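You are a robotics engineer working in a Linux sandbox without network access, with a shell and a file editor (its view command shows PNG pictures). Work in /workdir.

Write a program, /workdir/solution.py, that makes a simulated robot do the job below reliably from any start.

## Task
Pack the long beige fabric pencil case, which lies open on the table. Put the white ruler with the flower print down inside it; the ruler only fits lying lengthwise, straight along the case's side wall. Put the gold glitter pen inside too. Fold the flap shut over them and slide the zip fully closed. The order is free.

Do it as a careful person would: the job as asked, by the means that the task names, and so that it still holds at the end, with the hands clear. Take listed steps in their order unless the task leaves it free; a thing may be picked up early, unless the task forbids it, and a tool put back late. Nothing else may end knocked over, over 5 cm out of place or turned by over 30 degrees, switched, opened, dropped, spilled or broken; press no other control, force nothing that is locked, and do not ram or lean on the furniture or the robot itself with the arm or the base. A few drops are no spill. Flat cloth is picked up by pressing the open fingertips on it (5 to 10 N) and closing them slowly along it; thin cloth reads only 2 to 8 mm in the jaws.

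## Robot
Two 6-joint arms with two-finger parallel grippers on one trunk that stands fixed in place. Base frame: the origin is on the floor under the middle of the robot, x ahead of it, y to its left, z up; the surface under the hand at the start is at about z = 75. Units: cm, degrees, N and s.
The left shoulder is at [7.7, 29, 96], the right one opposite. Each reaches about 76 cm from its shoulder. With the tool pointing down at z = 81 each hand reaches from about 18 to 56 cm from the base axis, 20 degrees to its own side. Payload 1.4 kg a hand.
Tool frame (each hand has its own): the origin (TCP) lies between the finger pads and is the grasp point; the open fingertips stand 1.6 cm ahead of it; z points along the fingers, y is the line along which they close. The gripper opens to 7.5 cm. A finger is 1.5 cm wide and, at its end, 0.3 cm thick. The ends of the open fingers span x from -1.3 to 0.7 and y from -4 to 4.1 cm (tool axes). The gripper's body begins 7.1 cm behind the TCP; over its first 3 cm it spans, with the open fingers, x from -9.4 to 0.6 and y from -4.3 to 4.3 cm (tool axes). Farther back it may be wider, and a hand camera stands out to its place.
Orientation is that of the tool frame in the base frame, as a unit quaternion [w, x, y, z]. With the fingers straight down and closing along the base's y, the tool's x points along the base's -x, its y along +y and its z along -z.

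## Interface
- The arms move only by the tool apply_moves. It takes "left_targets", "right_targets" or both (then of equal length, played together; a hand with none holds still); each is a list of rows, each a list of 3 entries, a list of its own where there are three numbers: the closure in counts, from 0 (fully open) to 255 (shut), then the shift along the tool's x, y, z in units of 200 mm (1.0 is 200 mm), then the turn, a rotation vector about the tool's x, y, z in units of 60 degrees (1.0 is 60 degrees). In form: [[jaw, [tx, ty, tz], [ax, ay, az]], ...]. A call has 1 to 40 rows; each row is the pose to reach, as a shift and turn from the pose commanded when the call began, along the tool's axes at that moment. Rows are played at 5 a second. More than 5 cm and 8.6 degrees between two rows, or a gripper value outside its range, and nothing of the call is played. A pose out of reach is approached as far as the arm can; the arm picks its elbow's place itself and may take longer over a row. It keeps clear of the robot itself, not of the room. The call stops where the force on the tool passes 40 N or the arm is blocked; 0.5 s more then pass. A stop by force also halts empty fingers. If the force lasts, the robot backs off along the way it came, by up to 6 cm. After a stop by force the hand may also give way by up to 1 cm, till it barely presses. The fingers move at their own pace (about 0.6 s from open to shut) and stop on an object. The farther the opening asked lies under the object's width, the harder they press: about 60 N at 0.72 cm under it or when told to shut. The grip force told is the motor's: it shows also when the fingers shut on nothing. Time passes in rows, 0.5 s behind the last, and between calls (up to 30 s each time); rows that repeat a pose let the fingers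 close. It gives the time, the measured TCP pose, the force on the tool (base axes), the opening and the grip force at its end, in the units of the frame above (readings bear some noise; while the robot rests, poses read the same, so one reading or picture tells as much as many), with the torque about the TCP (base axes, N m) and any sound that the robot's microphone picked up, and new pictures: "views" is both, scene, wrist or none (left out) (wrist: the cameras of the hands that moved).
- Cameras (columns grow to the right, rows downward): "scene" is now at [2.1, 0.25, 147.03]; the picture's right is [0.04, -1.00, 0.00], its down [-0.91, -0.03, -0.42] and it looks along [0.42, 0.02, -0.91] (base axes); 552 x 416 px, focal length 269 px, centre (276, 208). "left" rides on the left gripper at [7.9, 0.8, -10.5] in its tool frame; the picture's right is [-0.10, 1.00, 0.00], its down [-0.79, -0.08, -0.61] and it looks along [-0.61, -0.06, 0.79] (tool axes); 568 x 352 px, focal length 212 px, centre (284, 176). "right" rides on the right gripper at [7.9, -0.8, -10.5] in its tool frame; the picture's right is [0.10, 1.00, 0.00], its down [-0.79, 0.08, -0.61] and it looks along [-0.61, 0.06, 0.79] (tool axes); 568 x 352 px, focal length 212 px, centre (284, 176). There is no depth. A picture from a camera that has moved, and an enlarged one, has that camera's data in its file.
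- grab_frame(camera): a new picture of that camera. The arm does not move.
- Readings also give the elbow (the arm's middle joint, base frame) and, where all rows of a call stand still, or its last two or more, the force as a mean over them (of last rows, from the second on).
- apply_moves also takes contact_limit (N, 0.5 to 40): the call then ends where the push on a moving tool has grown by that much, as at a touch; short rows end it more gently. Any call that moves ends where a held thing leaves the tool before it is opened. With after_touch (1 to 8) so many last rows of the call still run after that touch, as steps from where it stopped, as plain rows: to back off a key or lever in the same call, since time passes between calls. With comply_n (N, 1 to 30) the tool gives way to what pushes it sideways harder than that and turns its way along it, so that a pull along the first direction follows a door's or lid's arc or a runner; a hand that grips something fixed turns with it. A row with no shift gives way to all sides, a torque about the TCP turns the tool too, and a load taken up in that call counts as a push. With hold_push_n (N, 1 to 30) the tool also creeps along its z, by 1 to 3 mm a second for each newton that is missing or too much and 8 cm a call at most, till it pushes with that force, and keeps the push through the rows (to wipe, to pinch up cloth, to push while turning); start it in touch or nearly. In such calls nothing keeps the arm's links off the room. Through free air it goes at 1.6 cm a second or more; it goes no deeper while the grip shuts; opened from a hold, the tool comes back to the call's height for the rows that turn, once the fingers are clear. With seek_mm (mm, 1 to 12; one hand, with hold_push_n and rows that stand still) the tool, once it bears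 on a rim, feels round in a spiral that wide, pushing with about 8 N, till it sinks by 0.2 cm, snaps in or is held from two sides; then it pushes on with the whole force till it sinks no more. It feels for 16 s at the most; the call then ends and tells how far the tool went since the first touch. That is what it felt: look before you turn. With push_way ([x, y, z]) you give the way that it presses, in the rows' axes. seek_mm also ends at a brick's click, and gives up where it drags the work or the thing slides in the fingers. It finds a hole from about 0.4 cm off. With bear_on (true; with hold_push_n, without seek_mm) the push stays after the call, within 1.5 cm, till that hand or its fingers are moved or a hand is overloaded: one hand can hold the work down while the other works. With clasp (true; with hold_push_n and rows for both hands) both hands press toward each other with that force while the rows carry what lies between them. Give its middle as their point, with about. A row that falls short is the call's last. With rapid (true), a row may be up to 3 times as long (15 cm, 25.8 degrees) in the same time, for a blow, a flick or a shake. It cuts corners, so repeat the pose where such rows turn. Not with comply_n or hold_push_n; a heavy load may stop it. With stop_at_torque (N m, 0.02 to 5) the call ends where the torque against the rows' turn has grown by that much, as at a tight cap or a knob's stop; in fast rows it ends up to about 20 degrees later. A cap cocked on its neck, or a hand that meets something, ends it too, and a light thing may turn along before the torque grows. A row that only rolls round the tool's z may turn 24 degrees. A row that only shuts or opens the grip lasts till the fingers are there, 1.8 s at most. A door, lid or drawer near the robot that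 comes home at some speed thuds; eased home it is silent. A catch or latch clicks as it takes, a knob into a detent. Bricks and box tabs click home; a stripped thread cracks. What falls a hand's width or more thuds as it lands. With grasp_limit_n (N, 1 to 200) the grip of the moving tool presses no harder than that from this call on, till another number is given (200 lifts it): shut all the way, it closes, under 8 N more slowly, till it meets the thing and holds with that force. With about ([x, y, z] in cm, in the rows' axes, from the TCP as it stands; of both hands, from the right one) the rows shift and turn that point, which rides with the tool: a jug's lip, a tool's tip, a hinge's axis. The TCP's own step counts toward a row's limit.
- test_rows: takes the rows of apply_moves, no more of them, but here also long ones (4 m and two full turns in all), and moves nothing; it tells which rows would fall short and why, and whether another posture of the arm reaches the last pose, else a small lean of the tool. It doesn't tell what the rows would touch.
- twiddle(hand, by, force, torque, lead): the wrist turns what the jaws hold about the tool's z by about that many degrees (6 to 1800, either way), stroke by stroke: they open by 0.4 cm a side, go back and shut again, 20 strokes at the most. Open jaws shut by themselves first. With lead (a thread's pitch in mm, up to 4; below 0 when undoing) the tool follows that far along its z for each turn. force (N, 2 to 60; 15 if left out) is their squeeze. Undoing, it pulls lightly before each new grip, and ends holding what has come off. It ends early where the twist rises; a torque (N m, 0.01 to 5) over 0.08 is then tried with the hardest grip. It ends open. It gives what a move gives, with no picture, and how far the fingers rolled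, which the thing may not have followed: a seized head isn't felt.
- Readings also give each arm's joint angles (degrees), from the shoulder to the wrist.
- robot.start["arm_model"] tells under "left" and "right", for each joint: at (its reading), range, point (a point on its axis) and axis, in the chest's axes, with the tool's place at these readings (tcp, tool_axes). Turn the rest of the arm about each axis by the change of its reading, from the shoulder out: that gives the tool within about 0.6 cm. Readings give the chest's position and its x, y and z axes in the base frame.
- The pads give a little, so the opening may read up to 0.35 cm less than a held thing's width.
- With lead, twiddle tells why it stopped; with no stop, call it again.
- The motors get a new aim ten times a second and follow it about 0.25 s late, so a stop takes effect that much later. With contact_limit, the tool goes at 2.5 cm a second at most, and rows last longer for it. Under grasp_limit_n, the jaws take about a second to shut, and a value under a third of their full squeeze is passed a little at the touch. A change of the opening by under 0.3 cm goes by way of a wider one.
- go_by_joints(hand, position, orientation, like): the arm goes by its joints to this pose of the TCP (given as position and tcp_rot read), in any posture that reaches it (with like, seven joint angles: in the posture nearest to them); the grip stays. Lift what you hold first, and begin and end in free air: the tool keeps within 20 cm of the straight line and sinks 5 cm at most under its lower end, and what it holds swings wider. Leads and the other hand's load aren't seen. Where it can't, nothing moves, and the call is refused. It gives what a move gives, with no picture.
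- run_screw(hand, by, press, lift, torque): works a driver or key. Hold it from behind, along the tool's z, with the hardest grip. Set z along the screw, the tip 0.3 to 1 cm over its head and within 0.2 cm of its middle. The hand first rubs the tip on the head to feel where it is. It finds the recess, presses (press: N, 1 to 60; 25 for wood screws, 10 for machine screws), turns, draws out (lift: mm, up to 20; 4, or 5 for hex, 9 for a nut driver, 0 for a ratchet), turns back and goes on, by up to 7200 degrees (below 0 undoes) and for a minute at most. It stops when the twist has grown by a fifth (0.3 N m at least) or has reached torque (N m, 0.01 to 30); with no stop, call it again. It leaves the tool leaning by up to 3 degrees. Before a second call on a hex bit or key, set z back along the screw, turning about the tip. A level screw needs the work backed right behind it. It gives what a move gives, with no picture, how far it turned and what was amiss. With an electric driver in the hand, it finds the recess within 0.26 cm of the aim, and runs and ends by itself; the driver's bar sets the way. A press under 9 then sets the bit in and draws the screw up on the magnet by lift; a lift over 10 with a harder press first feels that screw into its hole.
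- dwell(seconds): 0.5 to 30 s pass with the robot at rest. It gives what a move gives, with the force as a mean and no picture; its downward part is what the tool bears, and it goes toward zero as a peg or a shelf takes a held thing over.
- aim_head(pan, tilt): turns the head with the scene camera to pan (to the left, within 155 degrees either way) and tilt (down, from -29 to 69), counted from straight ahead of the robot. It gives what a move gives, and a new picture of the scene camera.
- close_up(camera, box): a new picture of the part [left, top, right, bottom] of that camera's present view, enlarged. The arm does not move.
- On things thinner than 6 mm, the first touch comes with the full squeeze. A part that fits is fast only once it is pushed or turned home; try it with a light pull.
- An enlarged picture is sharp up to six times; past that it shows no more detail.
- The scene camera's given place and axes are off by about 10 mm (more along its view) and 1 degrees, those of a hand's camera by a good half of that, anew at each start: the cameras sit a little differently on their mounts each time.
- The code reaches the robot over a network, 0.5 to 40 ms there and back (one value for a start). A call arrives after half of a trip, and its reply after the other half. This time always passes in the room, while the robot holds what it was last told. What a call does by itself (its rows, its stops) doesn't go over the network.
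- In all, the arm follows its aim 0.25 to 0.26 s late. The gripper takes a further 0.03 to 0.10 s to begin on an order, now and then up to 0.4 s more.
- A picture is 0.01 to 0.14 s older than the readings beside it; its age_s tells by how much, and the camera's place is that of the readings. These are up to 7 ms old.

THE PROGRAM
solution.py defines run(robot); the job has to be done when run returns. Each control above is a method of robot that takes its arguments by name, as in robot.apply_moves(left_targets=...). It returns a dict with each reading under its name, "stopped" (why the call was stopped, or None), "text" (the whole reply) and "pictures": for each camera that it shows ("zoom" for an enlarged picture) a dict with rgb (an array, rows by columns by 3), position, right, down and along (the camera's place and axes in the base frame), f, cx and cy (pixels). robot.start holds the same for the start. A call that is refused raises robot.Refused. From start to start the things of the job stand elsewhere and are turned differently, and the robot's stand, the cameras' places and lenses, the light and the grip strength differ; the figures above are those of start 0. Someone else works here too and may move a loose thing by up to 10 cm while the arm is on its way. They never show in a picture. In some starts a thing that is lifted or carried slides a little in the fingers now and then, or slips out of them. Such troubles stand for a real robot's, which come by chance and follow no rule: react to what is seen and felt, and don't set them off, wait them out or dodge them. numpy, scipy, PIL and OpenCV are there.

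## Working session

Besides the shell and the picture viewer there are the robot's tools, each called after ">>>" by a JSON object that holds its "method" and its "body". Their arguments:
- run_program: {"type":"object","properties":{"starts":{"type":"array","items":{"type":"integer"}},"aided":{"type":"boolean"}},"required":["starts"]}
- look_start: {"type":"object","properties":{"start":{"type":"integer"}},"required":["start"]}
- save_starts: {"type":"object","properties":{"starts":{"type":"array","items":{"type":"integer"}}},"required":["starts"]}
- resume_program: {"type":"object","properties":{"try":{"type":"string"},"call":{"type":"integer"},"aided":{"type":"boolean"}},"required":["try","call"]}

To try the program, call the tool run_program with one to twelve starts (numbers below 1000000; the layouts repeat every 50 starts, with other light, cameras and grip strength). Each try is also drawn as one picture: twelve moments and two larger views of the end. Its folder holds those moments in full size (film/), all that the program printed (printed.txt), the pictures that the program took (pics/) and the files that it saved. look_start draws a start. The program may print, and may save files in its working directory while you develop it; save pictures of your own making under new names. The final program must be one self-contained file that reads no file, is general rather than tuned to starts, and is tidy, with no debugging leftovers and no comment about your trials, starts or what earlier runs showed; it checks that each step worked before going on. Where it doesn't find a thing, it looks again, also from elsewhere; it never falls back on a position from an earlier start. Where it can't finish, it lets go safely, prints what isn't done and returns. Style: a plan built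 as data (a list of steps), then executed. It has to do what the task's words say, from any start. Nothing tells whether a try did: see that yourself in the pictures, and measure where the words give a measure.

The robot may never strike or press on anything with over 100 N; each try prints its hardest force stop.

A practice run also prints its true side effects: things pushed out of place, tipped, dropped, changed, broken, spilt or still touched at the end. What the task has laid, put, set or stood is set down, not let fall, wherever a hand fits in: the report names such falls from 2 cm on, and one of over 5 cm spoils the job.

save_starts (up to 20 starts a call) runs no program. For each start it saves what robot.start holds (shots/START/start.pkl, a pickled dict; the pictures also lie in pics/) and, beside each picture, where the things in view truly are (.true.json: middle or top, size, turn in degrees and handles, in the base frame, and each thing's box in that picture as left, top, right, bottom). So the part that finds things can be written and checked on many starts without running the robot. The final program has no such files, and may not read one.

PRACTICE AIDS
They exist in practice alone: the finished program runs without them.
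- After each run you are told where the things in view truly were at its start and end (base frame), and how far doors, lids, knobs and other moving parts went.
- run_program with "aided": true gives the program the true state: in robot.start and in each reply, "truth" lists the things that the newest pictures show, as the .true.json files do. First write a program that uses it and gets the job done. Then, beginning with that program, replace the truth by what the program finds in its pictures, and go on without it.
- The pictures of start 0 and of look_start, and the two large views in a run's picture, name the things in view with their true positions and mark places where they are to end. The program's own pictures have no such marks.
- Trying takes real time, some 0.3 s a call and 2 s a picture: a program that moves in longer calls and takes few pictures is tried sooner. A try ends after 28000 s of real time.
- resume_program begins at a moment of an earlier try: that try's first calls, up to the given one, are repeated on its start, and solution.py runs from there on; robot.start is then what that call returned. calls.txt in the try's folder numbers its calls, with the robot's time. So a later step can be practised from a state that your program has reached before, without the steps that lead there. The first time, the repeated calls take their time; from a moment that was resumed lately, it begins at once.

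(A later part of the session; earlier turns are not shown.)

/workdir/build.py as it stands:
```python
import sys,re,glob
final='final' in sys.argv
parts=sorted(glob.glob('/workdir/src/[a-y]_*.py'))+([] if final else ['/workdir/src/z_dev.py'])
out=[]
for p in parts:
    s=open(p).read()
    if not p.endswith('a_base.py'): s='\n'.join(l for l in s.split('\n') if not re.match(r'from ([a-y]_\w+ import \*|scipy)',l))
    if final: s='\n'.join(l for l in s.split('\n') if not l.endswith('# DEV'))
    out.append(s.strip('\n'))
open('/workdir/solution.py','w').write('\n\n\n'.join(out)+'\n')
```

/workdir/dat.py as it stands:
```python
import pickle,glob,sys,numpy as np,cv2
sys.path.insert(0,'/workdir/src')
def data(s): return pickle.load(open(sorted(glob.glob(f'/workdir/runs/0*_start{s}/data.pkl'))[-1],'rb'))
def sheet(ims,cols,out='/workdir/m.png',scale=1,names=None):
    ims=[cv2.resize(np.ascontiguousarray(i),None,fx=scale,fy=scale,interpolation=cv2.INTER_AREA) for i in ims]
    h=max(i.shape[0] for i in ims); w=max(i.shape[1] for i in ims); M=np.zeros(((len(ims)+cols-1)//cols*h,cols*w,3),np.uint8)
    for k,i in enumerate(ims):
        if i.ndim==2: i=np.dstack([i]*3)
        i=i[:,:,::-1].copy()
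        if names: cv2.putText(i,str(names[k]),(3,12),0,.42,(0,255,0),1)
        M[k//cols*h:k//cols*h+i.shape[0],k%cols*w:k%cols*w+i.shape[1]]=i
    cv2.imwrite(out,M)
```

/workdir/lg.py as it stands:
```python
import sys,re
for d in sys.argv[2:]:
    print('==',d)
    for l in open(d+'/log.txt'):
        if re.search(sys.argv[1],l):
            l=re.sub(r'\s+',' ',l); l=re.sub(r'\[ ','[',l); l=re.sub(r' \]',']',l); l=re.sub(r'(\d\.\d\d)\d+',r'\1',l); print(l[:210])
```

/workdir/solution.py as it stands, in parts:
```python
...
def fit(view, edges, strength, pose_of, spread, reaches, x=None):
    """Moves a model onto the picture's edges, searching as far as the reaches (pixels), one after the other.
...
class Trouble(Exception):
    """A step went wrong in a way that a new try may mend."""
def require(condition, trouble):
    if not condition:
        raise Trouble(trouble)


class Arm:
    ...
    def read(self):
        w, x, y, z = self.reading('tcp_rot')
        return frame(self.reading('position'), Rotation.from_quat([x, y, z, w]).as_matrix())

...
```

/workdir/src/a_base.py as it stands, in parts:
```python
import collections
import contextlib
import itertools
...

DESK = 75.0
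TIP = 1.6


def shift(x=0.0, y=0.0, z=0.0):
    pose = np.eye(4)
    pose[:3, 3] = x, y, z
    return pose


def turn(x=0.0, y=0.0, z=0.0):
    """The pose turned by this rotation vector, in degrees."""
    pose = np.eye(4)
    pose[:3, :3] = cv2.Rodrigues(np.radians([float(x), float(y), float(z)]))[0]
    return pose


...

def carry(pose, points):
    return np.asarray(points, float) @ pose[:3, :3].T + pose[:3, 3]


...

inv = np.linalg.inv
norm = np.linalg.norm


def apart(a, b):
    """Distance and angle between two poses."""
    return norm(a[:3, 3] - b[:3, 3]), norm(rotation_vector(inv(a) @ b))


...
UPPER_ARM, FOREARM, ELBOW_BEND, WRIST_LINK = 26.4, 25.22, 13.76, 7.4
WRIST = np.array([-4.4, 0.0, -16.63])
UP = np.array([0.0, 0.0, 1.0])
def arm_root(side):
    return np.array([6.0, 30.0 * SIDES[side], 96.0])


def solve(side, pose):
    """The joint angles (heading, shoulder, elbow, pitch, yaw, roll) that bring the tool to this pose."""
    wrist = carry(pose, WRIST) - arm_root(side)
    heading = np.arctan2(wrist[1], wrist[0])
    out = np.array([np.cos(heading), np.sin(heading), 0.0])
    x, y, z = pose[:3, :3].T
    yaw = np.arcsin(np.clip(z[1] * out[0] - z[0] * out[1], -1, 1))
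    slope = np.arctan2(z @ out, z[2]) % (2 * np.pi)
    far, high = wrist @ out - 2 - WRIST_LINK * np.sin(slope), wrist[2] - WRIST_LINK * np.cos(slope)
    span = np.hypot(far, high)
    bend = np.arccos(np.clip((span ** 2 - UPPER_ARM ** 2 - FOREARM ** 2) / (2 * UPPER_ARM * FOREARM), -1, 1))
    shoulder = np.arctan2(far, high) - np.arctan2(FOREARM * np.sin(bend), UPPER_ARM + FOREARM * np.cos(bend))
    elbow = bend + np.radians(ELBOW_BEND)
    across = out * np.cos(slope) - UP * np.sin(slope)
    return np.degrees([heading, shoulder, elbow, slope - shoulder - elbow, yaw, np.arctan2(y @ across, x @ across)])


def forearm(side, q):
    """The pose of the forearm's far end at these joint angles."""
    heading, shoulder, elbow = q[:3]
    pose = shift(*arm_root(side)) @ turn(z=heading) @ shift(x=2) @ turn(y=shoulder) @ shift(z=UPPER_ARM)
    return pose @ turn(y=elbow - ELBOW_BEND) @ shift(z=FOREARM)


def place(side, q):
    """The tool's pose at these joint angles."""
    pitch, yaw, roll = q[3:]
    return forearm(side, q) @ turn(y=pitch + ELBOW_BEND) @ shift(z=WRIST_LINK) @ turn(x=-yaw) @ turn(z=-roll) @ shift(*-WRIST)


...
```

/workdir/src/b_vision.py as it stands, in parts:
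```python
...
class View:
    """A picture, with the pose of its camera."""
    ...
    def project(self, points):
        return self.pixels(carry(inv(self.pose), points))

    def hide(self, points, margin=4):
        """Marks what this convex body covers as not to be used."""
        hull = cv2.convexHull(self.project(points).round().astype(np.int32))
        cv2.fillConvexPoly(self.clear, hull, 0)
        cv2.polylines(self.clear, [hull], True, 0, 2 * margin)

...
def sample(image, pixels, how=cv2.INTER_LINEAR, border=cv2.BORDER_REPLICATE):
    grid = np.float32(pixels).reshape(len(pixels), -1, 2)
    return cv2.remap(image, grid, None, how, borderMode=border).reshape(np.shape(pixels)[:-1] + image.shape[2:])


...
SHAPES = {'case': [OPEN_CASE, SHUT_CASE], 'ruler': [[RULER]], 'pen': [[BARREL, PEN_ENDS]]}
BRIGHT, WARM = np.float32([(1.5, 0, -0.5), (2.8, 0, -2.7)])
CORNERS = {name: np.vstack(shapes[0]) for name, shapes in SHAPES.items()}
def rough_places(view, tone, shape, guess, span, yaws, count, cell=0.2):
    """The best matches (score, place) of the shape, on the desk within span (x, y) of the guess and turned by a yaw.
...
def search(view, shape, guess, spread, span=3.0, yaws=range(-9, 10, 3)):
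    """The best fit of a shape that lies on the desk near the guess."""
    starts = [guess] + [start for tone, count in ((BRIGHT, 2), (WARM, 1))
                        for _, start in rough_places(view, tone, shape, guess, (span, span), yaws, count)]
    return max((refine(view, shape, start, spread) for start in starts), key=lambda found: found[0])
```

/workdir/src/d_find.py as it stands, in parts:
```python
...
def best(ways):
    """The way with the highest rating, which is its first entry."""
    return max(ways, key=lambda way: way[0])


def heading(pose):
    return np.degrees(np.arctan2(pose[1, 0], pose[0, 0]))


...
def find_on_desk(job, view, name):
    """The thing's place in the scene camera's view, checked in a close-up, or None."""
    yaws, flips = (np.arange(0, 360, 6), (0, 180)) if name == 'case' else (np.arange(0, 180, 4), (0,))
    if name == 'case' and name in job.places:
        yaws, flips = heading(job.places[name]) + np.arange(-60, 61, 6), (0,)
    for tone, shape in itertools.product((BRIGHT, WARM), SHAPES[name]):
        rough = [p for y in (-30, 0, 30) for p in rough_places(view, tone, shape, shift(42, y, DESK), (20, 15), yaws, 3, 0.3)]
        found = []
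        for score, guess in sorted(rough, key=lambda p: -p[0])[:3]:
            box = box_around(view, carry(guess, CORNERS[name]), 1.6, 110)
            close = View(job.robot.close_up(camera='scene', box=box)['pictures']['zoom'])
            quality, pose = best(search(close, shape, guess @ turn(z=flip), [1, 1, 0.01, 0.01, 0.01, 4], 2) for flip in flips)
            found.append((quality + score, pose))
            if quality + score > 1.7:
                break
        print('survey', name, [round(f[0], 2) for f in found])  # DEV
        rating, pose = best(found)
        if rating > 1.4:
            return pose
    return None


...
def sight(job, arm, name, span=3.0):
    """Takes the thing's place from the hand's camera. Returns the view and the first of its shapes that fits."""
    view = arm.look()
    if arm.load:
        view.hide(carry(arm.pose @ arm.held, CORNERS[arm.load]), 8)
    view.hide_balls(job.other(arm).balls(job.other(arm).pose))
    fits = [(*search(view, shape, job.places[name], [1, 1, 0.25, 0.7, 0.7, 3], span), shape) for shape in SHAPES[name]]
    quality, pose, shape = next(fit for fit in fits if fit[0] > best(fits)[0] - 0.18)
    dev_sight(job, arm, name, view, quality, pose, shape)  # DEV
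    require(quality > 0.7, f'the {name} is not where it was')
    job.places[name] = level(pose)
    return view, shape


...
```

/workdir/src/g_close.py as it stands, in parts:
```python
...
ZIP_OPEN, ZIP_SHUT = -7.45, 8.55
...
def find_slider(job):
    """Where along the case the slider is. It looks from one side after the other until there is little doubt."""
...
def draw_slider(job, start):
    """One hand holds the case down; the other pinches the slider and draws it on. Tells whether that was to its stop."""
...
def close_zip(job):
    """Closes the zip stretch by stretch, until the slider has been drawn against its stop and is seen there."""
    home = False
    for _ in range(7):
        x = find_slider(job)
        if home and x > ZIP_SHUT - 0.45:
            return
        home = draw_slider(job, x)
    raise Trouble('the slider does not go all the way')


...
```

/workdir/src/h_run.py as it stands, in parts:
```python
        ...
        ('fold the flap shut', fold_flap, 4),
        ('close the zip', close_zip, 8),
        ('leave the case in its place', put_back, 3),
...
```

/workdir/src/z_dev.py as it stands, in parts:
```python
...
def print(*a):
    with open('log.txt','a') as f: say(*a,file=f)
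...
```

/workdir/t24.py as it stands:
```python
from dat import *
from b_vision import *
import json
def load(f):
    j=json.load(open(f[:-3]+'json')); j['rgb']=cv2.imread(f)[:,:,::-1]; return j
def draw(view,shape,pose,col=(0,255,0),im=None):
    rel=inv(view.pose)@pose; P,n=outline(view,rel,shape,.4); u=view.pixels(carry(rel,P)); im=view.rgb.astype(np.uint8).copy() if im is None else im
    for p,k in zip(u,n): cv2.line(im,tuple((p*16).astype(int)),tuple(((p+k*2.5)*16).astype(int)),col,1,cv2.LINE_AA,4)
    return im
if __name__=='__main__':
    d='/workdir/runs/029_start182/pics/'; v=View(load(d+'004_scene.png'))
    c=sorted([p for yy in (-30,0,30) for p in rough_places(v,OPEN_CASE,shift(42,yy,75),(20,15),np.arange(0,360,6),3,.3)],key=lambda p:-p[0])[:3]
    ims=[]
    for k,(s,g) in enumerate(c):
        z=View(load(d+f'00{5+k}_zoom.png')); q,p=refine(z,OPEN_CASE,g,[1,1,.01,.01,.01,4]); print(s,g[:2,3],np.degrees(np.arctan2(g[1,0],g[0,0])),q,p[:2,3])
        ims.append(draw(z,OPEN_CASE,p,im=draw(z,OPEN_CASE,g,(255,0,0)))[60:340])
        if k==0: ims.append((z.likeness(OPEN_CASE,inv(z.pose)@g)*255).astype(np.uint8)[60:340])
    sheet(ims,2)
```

View /workdir/m.png

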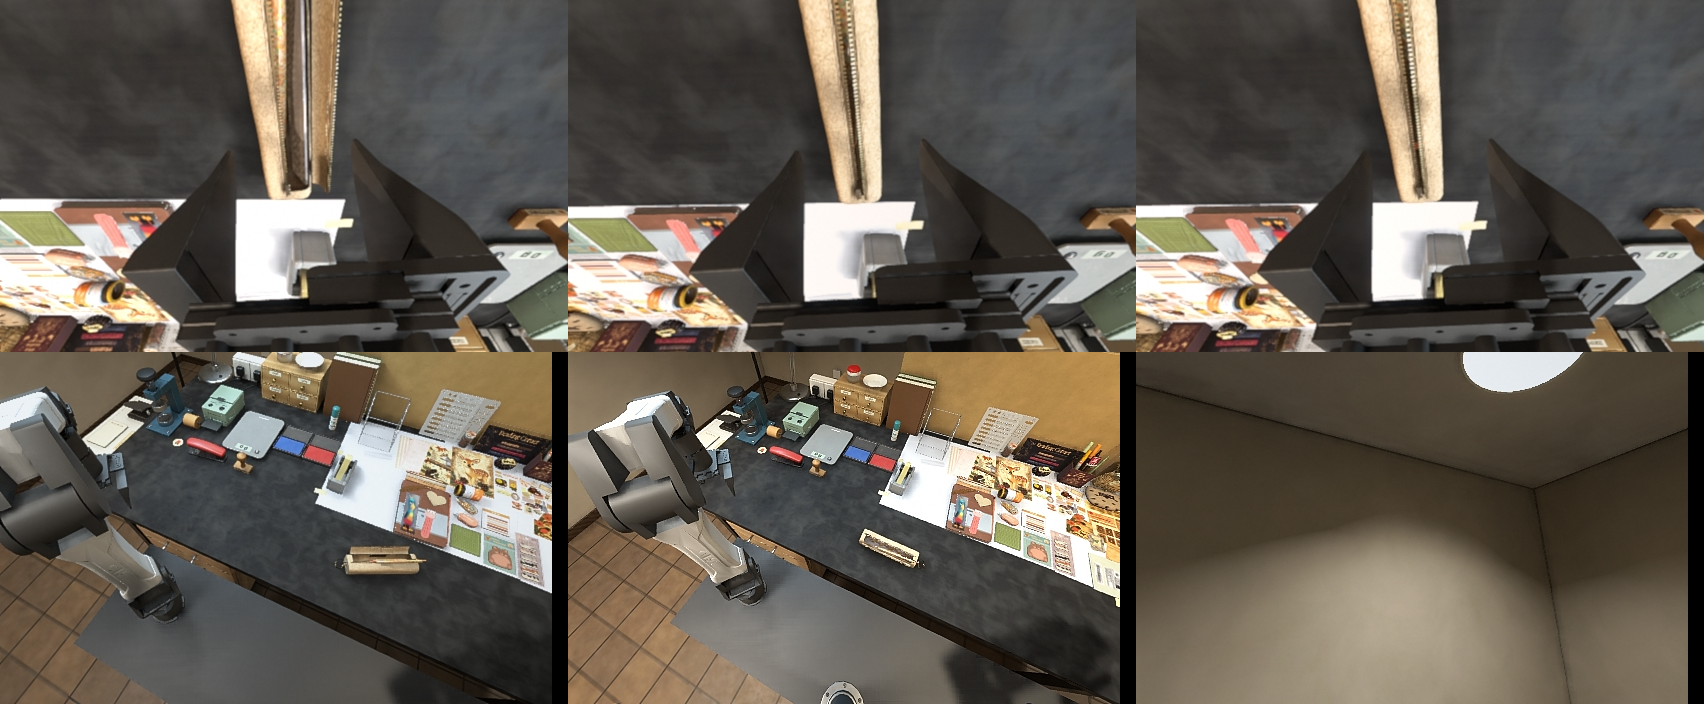

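```bash
cd /workdir && grep -h -A2 -E "Trying to put.*(left the tool|slipped out)" runs/0[2-3]*/log.txt | grep -v '^--' | grep -v survey | sed -E 's/Trying to put the (pen|ruler) into the case: /\1: /; s/the (left|right) arm stopped short: stopped in //; s/the held thing left the tool.*//' | tr -s ' ' | cut -c1-110 | head -90; ls -d runs/0[2-3]*/log.txt | wc -l; grep -l "fall" runs/036*/printed.txt; tail -5 runs/036_start248/printed.txt
```

```text
ruler: row 6 (left hand): 
 ruler at [28.1 6.4 75.1] in case [-10.52 -11.56 0.1 ] z[0. 0.2] yaw 16 tilt 0
 pen at [ 46.1 -28.1 75.6] in case [22.64 8.8 0.6 ] z[0. 1.3] yaw -56 tilt 0
pen: the pen slipped out
 pen at [ 37.6 -28.2 75.6] in case [10.32 17.81 0.6 ] z[0. 1.2] yaw 37 tilt 0
 >> stopped in row 1 (right hand): 
pen: row 6 (right hand): 
 pen at [ 30. -26.1 75.6] in case [16.62 9.61 0.6 ] z[0. 1.2] yaw -59 tilt 0
ruler: row 7 (right hand): 
 ruler at [38.4 -0.7 75.1] in case [-5.67 16.19 0.1 ] z[0. 0.2] yaw 48 tilt 0
 pen at [ 42.3 -17.8 75.6] in case [-21.13 24.47 0.6 ] z[0. 1.2] yaw 37 tilt 0
ruler: row 6 (left hand): 
 ruler at [35.8 26.7 75.1] in case [-3.16 21.8 0.1 ] z[0. 0.2] yaw -83 tilt 0
 pen at [ 36.1 -23. 75.6] in case [ -5.47 -27.85 0.6 ] z[0. 1.2] yaw -22 tilt 0
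ruler: row 8 (left hand): 
 ruler at [37.8 11.3 75.1] in case [12.79 -8.37 0.1 ] z[0. 0.2] yaw 49 tilt 0
 pen at [ 31. -15.2 75.6] in case [ 8.69 18.68 0.6 ] z[0. 1.2] yaw -81 tilt 0
ruler: row 4 (left hand): 
 ruler at [40.3 25.8 75.1] in case [-20.05 -11.7 0.1 ] z[0. 0.2] yaw -31 tilt 0
 pen at [26.3 -6.5 75.6] in case [14.77 -6.46 0.6 ] z[0. 1.2] yaw 30 tilt 0
ruler: row 6 (left hand): 
 ruler at [28.6 24.1 75.1] in case [-15.77 10.9 0.1 ] z[0. 0.2] yaw 62 tilt 0
 pen at [42.1 -9.3 75.6] in case [ 13.38 -10.27 0.6 ] z[0. 1.2] yaw 39 tilt 0
ruler: row 6 (left hand): 
 ruler at [40.6 29.6 75.1] in case [18.02 2.88 0.1 ] z[0. 0.2] yaw -48 tilt 0
 pen at [51.5 -7.4 75.6] in case [-17.89 -11.2 0.6 ] z[0. 1.2] yaw 87 tilt 0
pen: row 7 (right hand): 
 pen at [ 46.9 -10.2 75.5] in case [14.75 -8.46 0.5 ] z[0. 1.1] yaw -54 tilt 90
ruler: row 13 (left hand): 
 ruler at [43.3 22.7 75.1] in case [ 13.72 -25.1 0.1 ] z[0. 0.2] yaw 48 tilt 0
 pen at [ 55.4 -26.2 75.6] in case [-13.64 17.2 0.6 ] z[0. 1.2] yaw -54 tilt 0
pen: row 7 (right hand): 
 pen at [ 47.6 -20.8 75.6] in case [-4.54 14.72 0.6 ] z[0. 1.2] yaw -55 tilt 0
ruler: row 7 (left hand): 
 ruler at [41.6 22.4 75.1] in case [-14.63 -16.61 0.1 ] z[0. 0.2] yaw -24 tilt 0
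 pen at [ 45.2 -22.2 75.6] in case [ 9.99 20.75 0.6 ] z[0. 1.2] yaw -43 tilt 0
pen: the pen slipped out
 pen at [ 43.8 -22.5 76.1] in case [11.26 20.26 1.1 ] z[0. 2.1] yaw -41 tilt 4
 >> stopped in row 1 (right hand): 
pen: the pen slipped out
 pen at [ 41.4 -22.8 75.6] in case [13.34 19.02 0.6 ] z[-0.2 1.4] yaw -45 tilt 45
 >> stopped in row 1 (right hand): 
ruler: row 9 (left hand): 
 ruler at [35.7 23.4 75.1] in case [ -1.99 -18.14 0.1 ] z[0. 0.2] yaw -1 tilt 0
 pen at [ 44.7 -11.4 75.6] in case [14.05 14.02 0.6 ] z[0. 1.2] yaw 81 tilt 0
ruler: row 6 (left hand): 
 ruler at [35.7 23.6 75.1] in case [ -2.12 -18.29 0.1 ] z[0. 0.2] yaw -1 tilt 0
 pen at [ 44.7 -11.4 75.6] in case [14.05 14.02 0.6 ] z[0. 1.2] yaw 81 tilt 0
ruler: row 10 (left hand): 
 ruler at [36.2 24.7 75.1] in case [ 34.4 -12.84 0.1 ] z[0. 0.2] yaw -89 tilt 0
 pen at [ 39.2 -34.8 75.6] in case [-20.8 9.59 0.6 ] z[0. 1.2] yaw -43 tilt 0
pen: row 7 (right hand): 
 pen at [ 39. -35.7 75.6] in case [-21.35 10.06 0.6 ] z[0. 1.2] yaw -42 tilt 0
105
dropped 0
[162] pack_pen: test drop
```

```bash
cd /workdir && cat > t40.py <<'E'
import re,glob,numpy as np
for f in sorted(glob.glob('runs/03[0-5]*/log.txt')):
    g=None; out=[]
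    for l in open(f):
        m=re.search(r'\] (gripped|lifted|over|in|taken|let go) [lr] gap ([\d.]+).*\| (pen|ruler) in case \[(.*?)\] z\[(.*?)\] yaw (\S+) tilt (\d+)(?: err\(tool\) \[(.*?)\])?',l)
        if not m: continue
        tag,gap,name,pos,z,yaw,tilt,err=m.groups()
        if name=='pen':
            if tag=='gripped' and err: g=np.array(err.split(),float)
            if tag=='over' and err and g is not None: out.append(f"pen slide {np.round(np.array(err.split(),float)-g,1)} tilt {tilt} pos {np.round(np.array(pos.split(),float),1)}")
            if tag=='let go': out.append(f"end {np.round(np.array(pos.split(),float),1)} top {z.split()[-1]}")
    print(f[5:-8],' '.join(out))
E
python t40.py | tr -s ' '
```

```text
030_start136 
031_start106 pen slide [ 0. -0. -0.] tilt 24 pos [ 0.6 -2.5 6.9] end [0.8 1.5 0.8] top 1.6
031_start111 pen slide [ 0.2 -0.3 0.1] tilt 15 pos [ 1.3 -0.7 6.6] end [1. 1. 0.8] top 1.6
031_start164 pen slide [ 1. 0.3 -0.2] tilt 23 pos [-0.9 -2.1 6.4] end [-1.2 -0.5 2.4] top 4.4
031_start165 pen slide [ 1.4 -0.2 0.3] tilt 15 pos [-0.1 -0.4 6.3] end [-0.1 -1.5 1. ] top 1.8
031_start167 pen slide [-1.2 0.3 -0.1] tilt 10 pos [ 0.1 -1. 6.7] end [ 0.2 -1. 1.1] top 11.6
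031_start168 pen slide [-0.3 -0.1 -0.1] tilt 23 pos [-0.3 -2.2 6.9] end [ 0. -0.3 1.1] top 1.7
031_start169 pen slide [-0.2 0.1 -0.1] tilt 22 pos [-0. -1.9 6.6] end [-0.1 0.4 1. ] top 1.6
031_start182 pen slide [-0.1 -0.2 -0.1] tilt 15 pos [ 0.3 -0.5 6.8] end [ 0.6 -1.5 0.9] top 1.7
032_start200 pen slide [ 0.7 -0.8 0.4] tilt 16 pos [ 0.6 -1.6 6.6] end [-0.9 -1.1 1.1] top 1.7
032_start201 pen slide [ 0. 0. -0.2] tilt 23 pos [-1.4 -2.5 6.9]
032_start202 pen slide [ 0.2 -0.9 -0.3] tilt 10 pos [-1.6 -1. 6.7] end [-0.2 -1.4 0.9] top 1.5
032_start204 pen slide [1.2 2.4 0.3] tilt 22 pos [-1.4 -1.7 6.3] end [0. 1. 0.8] top 1.4
032_start205 pen slide [-2.3 -1.6 -0.3] tilt 23 pos [ 1.6 -2.2 7.1] end [0.3 0.9 0.8] top 1.4
032_start207 pen slide [-0.1 0.3 0.3] tilt 23 pos [ 1.8 -2.1 6.6] end [0.3 0.8 1. ] top 1.8
032_start208 pen slide [-0.1 0.1 0. ] tilt 15 pos [ 1.2 -1.8 7.1] end [-0.3 1.3 0.8] top 1.4
032_start217 pen slide [-1.7 0.7 -0.1] tilt 11 pos [ 0.4 -1.1 6.8] end [-0.9 -0.6 1.1] top 1.7
033_start209 pen slide [ 0.9 3.3 -0.6] tilt 15 pos [-1.3 -0.4 6.5] end [ 0.4 -1. 1.1] top 1.7
033_start212 pen slide [ 0.1 -0.1 0.2] tilt 22 pos [-1.5 -2.3 6.6] end [-0. 1.2 0.8] top 1.4
033_start213 pen slide [-0.2 -0.2 0.6] tilt 23 pos [-0.5 -1.9 6. ] end [ 1.3 -0.3 1.1] top 1.7
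033_start216 pen slide [ 0.1 -1.4 0.3] tilt 24 pos [ 0.8 -2.1 6.9] end [-0.3 1.6 0.9] top 1.7
033_start221 pen slide [-0.1 1.2 0.3] tilt 22 pos [-1.5 -2. 6.7] end [0. 1.5 0.9] top 1.7
033_start222 pen slide [ 0.1 -1.7 -0.4] tilt 22 pos [ 0. -1.9 6.3] end [ 1.6 -0.2 1.1] top 1.7
033_start223 pen slide [ 1.6 -0.3 -0.3] tilt 17 pos [ 1.1 -1.9 6.5] end [-0.4 -1.5 0.9] top 1.5
033_start224 pen slide [ 1.4 0.5 -0. ] tilt 16 pos [ 1.3 -1.9 6.7] end [0. 0.7 0.8] top 1.4
034_start225 pen slide [-1.8 -0.6 -0.5] tilt 23 pos [-0.4 -2. 6.3] end [ 1.2 -0.6 1.1] top 1.7
034_start226 pen slide [ 0.2 -0.4 0.1] tilt 22 pos [-0.5 -2.2 6.5] end [ 0.7 -0.7 1.1] top 1.7
034_start227 pen slide [ 0.8 0.6 -0. ] tilt 15 pos [-1.8 -0.5 6.7] end [-0.4 -1.3 1.1] top 1.7
034_start228 pen slide [-0.4 -0.2 -0.2] tilt 22 pos [ 0.5 -2.2 6.7] end [-1.4 1. 0.8] top 1.4
034_start229 pen slide [-0.2 2.8 -0.7] tilt 15 pos [ 2.4 -1.8 6.7] end [ 1.3 -1.5 1. ] top 2.
034_start230 pen slide [ 0.5 -1.9 0.1] tilt 23 pos [ 1.7 -2. 6.8] end [-0.1 -0.3 0.9] top 1.6
034_start231 pen slide [0.5 2.4 0.3] tilt 22 pos [-0.4 -2.4 6.5] end [1.2 1.1 1. ] top 1.8
034_start241 pen slide [ 0.6 -0.8 0.2] tilt 65 pos [-0. -2.5 6.5] end [-2. -0.6 1.1] top 1.9
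035_start233 pen slide [-0.3 -0.7 0.7] tilt 21 pos [ 0.2 -0.7 6.2] end [-1.4 -1.4 1.1] top 1.7
035_start234 pen slide [ 0. -0.1 0.1] tilt 11 pos [ 1.4 -1.1 6.9] end [-0. -1.1 1.1] top 1.7
035_start235 pen slide [ 0.1 -0.2 0. ] tilt 24 pos [ 1.6 -2.2 6.6] end [ 0.3 -0.5 1.1] top 1.7
035_start237 pen slide [-0.1 0.7 0.1] tilt 36 pos [ 0.1 -1.8 6.2] end [-1.7 -1.2 1.1] top 1.9
035_start238 pen slide [-0.9 0.9 -0.6] tilt 11 pos [ 1.6 -0.9 6.8] end [ 0.4 -0.7 1.1] top 1.9
035_start239 pen slide [-1.1 1.1 -0. ] tilt 17 pos [ 1.5 -0.4 6.9] end [0.1 0. 0.9] top 1.7
035_start240 pen slide [ 1. -1.3 -0. ] tilt 12 pos [-1.2 -1.4 7.2] end [ 0.1 -1.3 1.1] top 1.7
035_start291 pen slide [ 0.5 -0.7 0.2] tilt 27 pos [ 0.4 -2.6 7. ] end [-1.5 1.6 0.9] top 1.7
```

```bash
cd /workdir && grep -A4 'def pen_path' runs/031_start164/solution.py; grep -n "GRASPS = " runs/031_start164/solution.py; python lg.py '\] (over|in|let go).*pen' runs/031_start164 runs/034_start229 runs/034_start241 | cut -c1-150
```

```text
def pen_path(case, roll, flip):
    """Poses of the pen, gripped near its high end, on the way down until the low end is just over the floor."""
    return [slot(case, roll, flip) @ shift(-4.5, 0, z) @ turn(y=11) @ shift(4.5, 0, -0.55) for z in (7.5, 3.8, 1.8, -0.1)]


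726:GRASPS = {'ruler': Grasp(0.0, 4.7, 3.0, 18), 'pen': Grasp(-4.5, 3.5, 1.0, 25)}
== runs/031_start164
 [160s] over l gap 0.93 miss [-0.09 0.04 -0.1] | pen in case [-0.9 -2.06 6.4] z[4.3 8.5] yaw 4 tilt 23 err(tool) [1.28 0.79 -0.07] | case [-0.46 0.78 
 [162s] in l gap 0.93 miss [-0.02 0.01 0.12] | pen in case [-1.05 -1.31 4.8] z[2.6 6.9] yaw 4 tilt 23 err(tool) [1.4 0.79 -0.17] | case [-0.46 0.78 -0
 [163s] in l gap 0.93 miss [0.01 0.08 -0.03] | pen in case [-1.13 -0.64 2.8] z[0.7 4.9] yaw 4 tilt 23 err(tool) [1.43 0.8 -0.1] | case [-0.46 0.78 -0.
 [167s] let go l gap 7.45 miss [0.15 -0.06 0.04] | pen in case [-1.25 -0.48 2.4] z[0.5 4.4] yaw 5 tilt 11 | case [-0.46 0.78 -0.08] 0 t0 flap 110.0 zi
== runs/034_start229
 [205s] over l gap 0.97 miss [0. -0.09 -0.11] | pen in case [2.4 -1.76 6.7] z[4.8 8.7] yaw -1 tilt 15 err(tool) [0.64 1.95 -0.99] | case [-1.02 -1.69 
 [207s] in l gap 0.97 miss [0. -0. 0.25] | pen in case [0.84 -1.32 4.4] z[2.4 6.4] yaw -1 tilt 15 err(tool) [0.61 1.92 -1.07] | case [-1.02 -1.69 0.12
 [208s] in l gap 0.97 miss [-0.11 0.1 0.28] | pen in case [0.92 -1.11 3.4] z[1.4 5.4] yaw -1 tilt 15 err(tool) [0.59 2.02 -1.16] | case [-1.02 -1.69 0
 [214s] let go l gap 0.50 miss [0. 0.09 0.06] | pen in case [1.26 -1.48 1.] z[0.1 2.] yaw 0 tilt 50 RULER tilt 180 | case [-1.02 -1.69 0.12] -3 t0 fla
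== runs/034_start241
 [198s] over r gap 1.13 miss [-0.03 -0.09 0.04] | pen in case [-0.04 -2.5 6.5] z[4.7 8.3] yaw -4 tilt 65 err(tool) [-2.1 -0.83 0.16] | case [-1.47 0.9
 [199s] in r gap 1.13 miss [-0.07 0.17 -0.15] | pen in case [-1.62 -1.07 3.9] z[2.2 5.7] yaw -4 tilt 64 err(tool) [-1.86 -0.89 0.21] | case [-1.47 0.9
 [200s] in r gap 1.13 miss [0.14 0.13 0.1] | pen in case [-1.81 -0.57 3.2] z[1.4 4.9] yaw -4 tilt 64 err(tool) [-2.1 -0.68 0.04] | case [-1.47 0.91 -0
 [206s] let go r gap 0.37 miss [-0. 0.01 -0.31] | pen in case [-2.01 -0.57 1.1] z[0.3 1.9] yaw -2 tilt 45 RULER tilt 180 | case [-1.37 0.91 -0.18] 2 t
```

```bash
cd /workdir && for f in runs/0[2-3]*/printed.txt; do grep -H -E "not where|has moved|not seen|no view|agree" $f | head -2; done | sed 's/runs.//; s/.printed.txt//' | cut -c1-120; echo; cat runs/03[2-5]*/printed.txt | sed -E 's/^\[[0-9]+\] //; s/[0-9]+/N/g' | cut -c1-90 | sort | uniq -c | sort -rn
```

```text
020_start101:TROUBLE close_zip the case is not where it was
020_start102:TROUBLE close_zip the case is not where it was
020_start105:TROUBLE pack_pen the pen is not where it was
020_start108:TROUBLE close_zip the case is not where it was
020_start109:TROUBLE close_zip the case is not where it was
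024_start109:[216|202] fold_flap: the case is not where it was
026_start153:[240|244] close_zip: the case is not where it was
026_start153:[307|311] close_zip: the case is not where it was
029_start106:[362] close_zip: the case is not where it was
029_start182:[7] survey: the case is not seen on the desk
029_start182:[22] survey: the case is not seen on the desk
031_start167:[184] fold_flap: the case is not where it was
031_start167:[200] fold_flap: the case is not seen on the desk
031_start168:[149] pack_pen: the pen is not where it was
032_start201:[173] pack_pen: the pen is not seen on the desk
032_start201:[195] pack_pen: the pen is not seen on the desk
032_start207:[112] pack_ruler: the ruler is not seen in the hand
032_start208:[110] pack_ruler: the ruler is not seen in the hand
032_start208:[363] close_zip: the slider is not seen
033_start209:[312] close_zip: the slider is not seen
033_start209:[349] close_zip: the slider is not seen
033_start212:[186] pack_pen: the pen is not where it was
034_start225:[158] pack_pen: the pen is not where it was
035_start233:[185] pack_pen: the pen is not where it was
035_start240:[203] pack_pen: the pen is not where it was
036_start243:[194] pack_pen: the pen is not where it was
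036_start245:[259] pack_pen: the pen has moved
036_start245:[267] pack_pen: the pen is not seen on the desk
036_start249:[199] pack_pen: the pen is not seen on the desk
036_start249:[214] pack_pen: the pen is not seen on the desk

      9 pack_pen: the pen is not where it was
      9 pack_pen: the pen is not seen on the desk
      6 pack_ruler: the left arm stopped short: stopped in row N (left hand): the held thing left 
      5 close_zip: the fingers missed the slider
      3 close_zip: the slider is not seen
      2 pack_ruler: the ruler is not seen in the hand
      2 pack_ruler: the right arm stopped short: out of reach
      2 pack_pen: the right arm stopped short: stopped in row N (right hand): the held thing left 
      2 pack_pen: the pen slipped out
      1 pack_ruler: the second hand missed the ruler
      1 pack_ruler: the ruler does not go in
      1 pack_pen: the pen stays between the fingers
      1 close_zip: the right arm stopped short: out of reach
      1 close_zip: the left arm stopped short: out of reach
```

```bash
cd /workdir && cat > t41.py <<'E'
from t24 import *
import glob,pickle
def warmth(view,pose):
    logs=np.log(view.soft+12)@np.float32([1,0,-1])
    return float(np.median(sample(logs,view.project(carry(pose,[(x,0,.55) for x in np.linspace(-5,5,21)]))))-np.median(logs))
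ims=[];names=[]
for d in sorted(glob.glob('runs/03[3-6]*'))[::2]+['runs/036_start245','runs/036_start249']:
    fs=sorted(glob.glob(d+'/pics/*scene.png'))
    f=fs[1] if fs[0].split('/')[-1].startswith('000') else fs[0]
    v=View(load(f)); L=pickle.load(open(d+'/log.pkl','rb'))
    for n in ('case','ruler'):
        e=[l for l in L if l.get('name')==n][0]; v.hide(carry(e['guess'],CORNERS[n]),5)
    out=[]
    for tone in (BRIGHT,WARM):
        r=[p for y in (-30,0,30) for p in rough_places(v,tone,SHAPES['pen'][0],shift(42,y,75),(20,15),np.arange(0,180,4),3,.3)]
        r=sorted(r,key=lambda p:-p[0])
        if tone is BRIGHT: true=r[0][1]
        out+=[f"{'T' if apart(p,true)[0]<4 else 'f'}{s:.2f}/{warmth(v,p):.2f}" for s,p in r[:1]+[q for q in r if apart(q[1],true)[0]>4][:3]]+['|']
    print(d[5:],' '.join(out))
E
time python t41.py
```

```text
033_start209 T0.68/0.23 f0.46/0.36 f0.46/0.35 f0.46/0.31 | T0.67/0.23 f0.34/0.43 f0.34/0.43 f0.33/0.43 |
033_start213 T0.68/0.30 f0.49/0.32 f0.49/0.32 f0.48/0.32 | T0.68/0.31 f0.39/0.46 f0.37/0.17 f0.34/0.39 |
033_start221 T0.67/0.04 f0.42/-0.06 f0.42/-0.17 f0.41/-0.15 | T0.64/0.07 f0.34/0.48 f0.33/0.48 f0.32/0.48 |
033_start223 T0.68/0.24 f0.45/0.51 f0.43/0.53 f0.42/0.52 | T0.68/0.23 f0.40/0.18 f0.38/0.56 f0.37/0.57 |
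034_start225 T0.66/0.15 f0.49/0.25 f0.49/0.24 f0.49/0.23 | T0.63/0.15 f0.47/0.13 f0.35/0.34 f0.34/0.35 |
034_start227 T0.65/0.04 f0.45/-0.14 f0.44/-0.14 f0.44/-0.14 | T0.59/0.09 f0.47/0.40 f0.40/0.41 f0.36/0.41 |
034_start229 T0.68/0.17 f0.48/-0.22 f0.47/-0.21 f0.46/-0.21 | T0.64/0.17 f0.48/0.30 f0.42/0.30 f0.38/0.30 |
034_start231 T0.71/0.16 f0.34/0.49 f0.33/0.50 f0.33/0.45 | T0.66/0.18 f0.44/0.47 f0.43/0.48 f0.39/0.44 |
035_start233 T0.63/0.03 f0.41/0.35 f0.38/0.35 f0.33/0.36 | T0.60/0.09 f0.43/0.40 f0.42/0.37 f0.39/0.39 |
035_start235 T0.64/0.33 f0.47/0.36 f0.46/0.35 f0.45/0.36 | T0.66/0.34 f0.35/0.38 f0.35/0.39 f0.34/0.39 |
035_start238 T0.66/0.16 f0.52/0.05 f0.52/0.04 f0.48/0.04 | f0.59/0.29 f0.59/0.29 f0.52/0.29 f0.44/0.28 |
035_start240 T0.73/0.06 f0.42/0.42 f0.42/0.41 f0.42/0.42 | T0.66/0.06 f0.37/0.41 f0.37/0.42 f0.36/0.42 |
036_start243 T0.65/0.30 f0.30/-0.10 f0.30/0.13 f0.30/0.32 | T0.65/0.32 f0.37/0.33 f0.35/0.25 f0.35/0.27 |
036_start245 T0.70/0.24 f0.43/-0.10 f0.42/-0.09 f0.37/-0.16 | T0.66/0.26 f0.33/0.47 f0.32/0.29 f0.31/0.49 |
036_start247 T0.68/0.12 f0.38/0.42 f0.36/0.43 f0.35/0.43 | T0.64/0.12 f0.39/0.48 f0.38/0.47 f0.36/0.48 |
036_start249 T0.65/0.07 f0.51/-0.06 f0.29/0.22 f0.27/0.29 | T0.61/0.07 f0.52/0.15 f0.24/0.22 f0.24/0.22 |
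036_start245 T0.70/0.24 f0.43/-0.10 f0.42/-0.09 f0.37/-0.16 | T0.66/0.26 f0.33/0.47 f0.32/0.29 f0.31/0.49 |
036_start249 T0.65/0.07 f0.51/-0.06 f0.29/0.22 f0.27/0.29 | T0.61/0.07 f0.52/0.15 f0.24/0.22 f0.24/0.22 |
real	0m20.817s
user	0m20.181s
sys	0m0.420s
```

```bash
cd /workdir && cp -r src src_036 && python - <<'E'
import re
def sub(f,*pairs):
    p='src/'+f; s=open(p).read()
    for a,b in pairs:
        assert s.count(a)==1,(f,a,s.count(a)); s=s.replace(a,b)
    open(p,'w').write(s)

sub('a_base.py',
('import collections\n','''"""Packs the ruler and the pen into the pencil case, folds its flap shut and closes its zip.

Poses are 4 x 4 matrices in the base frame; units are cm, degrees and N. A thing's frame has its origin on the desk under
its middle and its x along its length. The case's x points the way that the zip closes, and its flap is on the -y side.
"""
import collections
'''),
('DESK = 75.0\nTIP = 1.6\n','''DESK = 75.0
TIP = 1.6  # from the TCP to the fingertips
inv, norm = np.linalg.inv, np.linalg.norm


# ---------------------------------------------------------------- poses and the arms' geometry
'''),
('inv = np.linalg.inv\nnorm = np.linalg.norm\n\n\n',''),
('def carry(pose, points):\n','def carry(pose, points):\n    """The points, given in the pose\'s frame, in the frame that the pose is given in."""\n'),
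('''    """The joint angles (heading, shoulder, elbow, pitch, yaw, roll) that bring''','''    """The joint angles (swing, shoulder, elbow, pitch, yaw, roll) that bring'''),
('''    heading = np.arctan2(wrist[1], wrist[0])
    out = np.array([np.cos(heading), np.sin(heading), 0.0])''','''    swing = np.arctan2(wrist[1], wrist[0])
    out = np.array([np.cos(swing), np.sin(swing), 0.0])'''),
('''    slope = np.arctan2(z @ out, z[2]) % (2 * np.pi)
    far, high = wrist @ out - 2 - WRIST_LINK * np.sin(slope), wrist[2] - WRIST_LINK * np.cos(slope)''','''    dip = np.arctan2(z @ out, z[2]) % (2 * np.pi)
    far, high = wrist @ out - 2 - WRIST_LINK * np.sin(dip), wrist[2] - WRIST_LINK * np.cos(dip)'''),
('''    across = out * np.cos(slope) - UP * np.sin(slope)
    return np.degrees([heading, shoulder, elbow, slope - shoulder''','''    across = out * np.cos(dip) - UP * np.sin(dip)
    return np.degrees([swing, shoulder, elbow, dip - shoulder'''),
('''    heading, shoulder, elbow = q[:3]
    pose = shift(*arm_root(side)) @ turn(z=heading)''','''    swing, shoulder, elbow = q[:3]
    pose = shift(*arm_root(side)) @ turn(z=swing)'''),
('''    return forearm(side, q) @ turn(y=pitch + ELBOW_BEND) @ shift(z=WRIST_LINK) @ turn(x=-yaw) @ turn(z=-roll) @ shift(*-WRIST)''',
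'''    wrist = forearm(side, q) @ turn(y=pitch + ELBOW_BEND) @ shift(z=WRIST_LINK)
    return wrist @ turn(x=-yaw) @ turn(z=-roll) @ shift(*-WRIST)'''),
)
sub('d_find.py',
('''    yaws, flips = (np.arange(0, 360, 6), (0, 180)) if name == 'case' else (np.arange(0, 180, 4), (0,))
    if name == 'case' and name in job.places:
        yaws, flips = heading(job.places[name]) + np.arange(-60, 61, 6), (0,)
''','''    last, found = job.places.get(name), []
    yaws, flips = (np.arange(0, 360, 6), (0, 180)) if name == 'case' else (np.arange(0, 180, 4), (0,))
    if name == 'case' and last is not None:
        yaws, flips = heading(last) + np.arange(-60, 61, 6), (0,)
'''),
('''        found = []
        for score''','''        for score'''),
('''            found.append((quality + score, pose))
''','''            far = 0 if last is None else np.clip(apart(last, pose)[0] - 13, 0, 12)
            found.append((quality + score - far / 100, pose))
'''),
('''        print('survey', name, [round(f[0], 2) for f in found])  # DEV
        rating, pose = best(found)
        if rating > 1.4:
            return pose
    return None
''','''        print('survey', name, [round(f[0], 2) for f in found])  # DEV
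        if best(found)[0] > 1.5:
            break
    rating, pose = best(found)
    return pose if rating > 1.4 else None
'''),
('''    quality, pose, shape = next(fit for fit in fits if fit[0] > best(fits)[0] - 0.18)''','''    quality, pose, shape = next(found for found in fits if found[0] > best(fits)[0] - 0.18)'''),
)
sub('g_close.py',
('''    home = False
    for _ in range(7):
        x = find_slider(job)
        if home and x > ZIP_SHUT - 0.45:
            return
        home = draw_slider(job, x)
    raise Trouble('the slider does not go all the way')
''','''    stopped, x, shut = False, find_slider(job), ZIP_SHUT - 0.45
    while not (stopped and x > shut):
        start = x
        stopped = draw_slider(job, start)
        x = find_slider(job)
        require(x > min(start + 1, shut), 'the slider has not moved on')
'''))
sub('h_run.py',("close_zip, 8)","close_zip, 12)"))
E
python build.py final; awk 'length>120' solution.py | wc -l; awk 'length>128 {print FILENAME": "FNR": "length}' solution.py; python -m pyflakes solution.py 2>&1 | head; python -m pycodestyle --version 2>&1 | head -1
```

```text
34
solution.py: 280: 129
solution.py: 316: 134
solution.py: 834: 130
solution.py: 1067: 134
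python3.13: No module named pyflakes
python3.13: No module named pycodestyle
```

```bash
cd /workdir && awk 'length>120 && !/# DEV$/ {print FILENAME":"FNR": "$0}' src/[a-h]_*.py
```

```text
src/a_base.py:3: Poses are 4 x 4 matrices in the base frame; units are cm, degrees and N. A thing's frame has its origin on the desk under
src/b_vision.py:32:                 cv2.circle(self.clear, self.pixels(middle).astype(int).tolist(), int(self.f * radius / middle[2]), 0, -1)
src/b_vision.py:56:     return sum(sample(image, pixels + k * along - width / 2 * normals) - sample(image, pixels + k * along + width / 2 * normals)
src/b_vision.py:145:         slopes = [norm(sample(log, pixels + 0.5 * normals) - sample(log, pixels - 0.5 * normals), axis=-1) for log in logs]
src/b_vision.py:153:     shifts = np.array(list(itertools.product(np.arange(-1.2, 1.3, 0.1), np.arange(-1.2, 1.3, 0.1), np.arange(-1.6, 1.7, 0.4))))
src/b_vision.py:172:         view.hide(carry(tool, np.vstack([finger(sign, gap), [0.5, sign * (gap / 2 + 3.0), -6.0], [-4.5, sign * gap / 2, -6.0]])))
src/b_vision.py:187: BODY = np.vstack([prism((-9.2, 9.2), rounded(2.39, 2.05, 2.02, 3.6)), prism((-7.7, 7.7), rounded(2.44, 2.09, 2.02, 3.6))])
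src/b_vision.py:208:     slopes = np.stack(np.gradient(cv2.GaussianBlur(sample(view.soft, pixels) @ tone, (0, 0), 1.0)), -1) * view.sees(pixels)[..., None]
src/b_vision.py:230:         places.append((float(maps[k, i, j]), shift((i - nx + rim) * cell, (j - ny + rim) * cell) @ guess @ turn(z=yaws[k])))
src/b_vision.py:231:         maps[np.cos(np.radians(np.subtract(yaws, yaws[k]))) > 0.9, max(i - near, 0):i + near, max(j - near, 0):j + near] = -1
src/c_arm.py:18:     HOUSING = np.array([[x, y, z] for x, z in ((-9.4, -7.1), (0.6, -7.1), (7, -8), (10.5, -10)) for y in (-4.3, 0, 4.3)])
src/c_arm.py:19:     BALLS = np.array([[0, 0, 0.6, 1.0], [-1.2, 0, -2, 2.0], [-2, 0, -4.5, 3.0], [-4.4, 0, -13, 4.0], [-4.4, 0, -18, 5.0],
src/c_arm.py:148:         """Pushes with this force (N) on what the fingertips touch, while they move by so much and until the next move."""
src/c_arm.py:155:         """A long move: the joints turn evenly, the TCP keeps as straight as the reach allows, and nothing swings low."""
src/d_find.py:48:         rough = [p for y in (-30, 0, 30) for p in rough_places(view, tone, shape, shift(42, y, DESK), (20, 15), yaws, 3, 0.3)]
src/d_find.py:52:             quality, pose = best(search(close, shape, guess @ turn(z=flip), [1, 1, 0.01, 0.01, 0.01, 4], 2) for flip in flips)
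src/d_find.py:88:     require(name != 'case' and name in job.places and over_slot(job, job.places[name]), f'the {name} is not seen on the desk')
src/d_find.py:129:             yield np.r_[miss[:3, 3] / 0.2, rotation_vector(miss) / [1.2, 0.7, 0.4]] * np.clip(5 * quality - 3.5, 0.05, 1)
src/e_carry.py:20:     return min(norm(axis(pose)[:, None] - axis(job.places[other]), axis=2).min() for other in job.loose if other != name)
src/e_carry.py:80:     spots = [shift(x, y, DESK) @ turn(z=z) for x in range(34, 47, 4) for y in range(-28, 29, 4) for z in range(0, 360, 30)]
src/e_carry.py:107:                                  for arm in job.arms for flip in (0, 180) for along in (0, -3, 3, -5.5, 5.5) for pitch in PITCHES)
src/e_carry.py:130:         grips = [(giver, [pose @ gives, pose @ gives @ shift(x=1, z=-9)]), (taker, [pose @ takes, pose @ takes @ shift(z=-8)])]
src/f_pack.py:50:         for (roll, cost), flip, pitch in itertools.product(((-18, 0), (-10, 2), (-28, 5), (10, 2)), (0, 180), (15, 5, 25, 35)):
src/f_pack.py:51:             ease = job.other(giver).ease([pose @ face_grip(pitch) for pose in ruler_path(job.places['case'], roll, flip)])
src/f_pack.py:57:     ways = [(rating, giver, pitch, *put) for giver in job.arms for rating, *put in [best(puts(giver))] for pitch in PITCHES]
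src/f_pack.py:60:     put_in(job, taker, lambda: [pose @ inv(taker.held @ on_edge(giver)) for pose in ruler_path(job.places['case'], roll, flip)],
src/f_pack.py:74:     end, arm, pitch, roll, flip = choose_way(job, 'pen', [best(puts(arm, pitch)) for arm in job.arms for pitch in PITCHES])
src/f_pack.py:76:     put_in(job, arm, lambda: [pose @ inv(arm.held) for pose in pen_path(job.places['case'], roll, flip)], [1.5, 0.35], roll)
src/g_close.py:21:             self.rating = min(self.rating, arm.ease([arm.strained(self.poses[-1], job.places['case'][:3, :3] @ force)]) - cost)
src/g_close.py:100:         if abs(abs(slant) - 43) < 10 and (abs(ends[:, :2] / ends[:, 2:] + [0, 0.45]) < [1.15, 0.27]).all() and arm.height(pose) > 7.5:
src/g_close.py:108:     """How much the slider's tab, if its middle is at these xs, stands out against the fabric: by its ends and its grey."""
src/g_close.py:164:                         ways.append((merit + drawer.rating + 0.7 * holder.rating + 10 * min(room, 2.5), drawer, end, holder, x))
src/g_close.py:173:     """One hand holds the case down; the other pinches the slider and draws it on. Tells whether that was to its stop."""
src/g_close.py:229:         station = max(found, key=lambda station: station.rating + station.arm.ease([job.home @ shift(z=2) @ station.stance]))
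```

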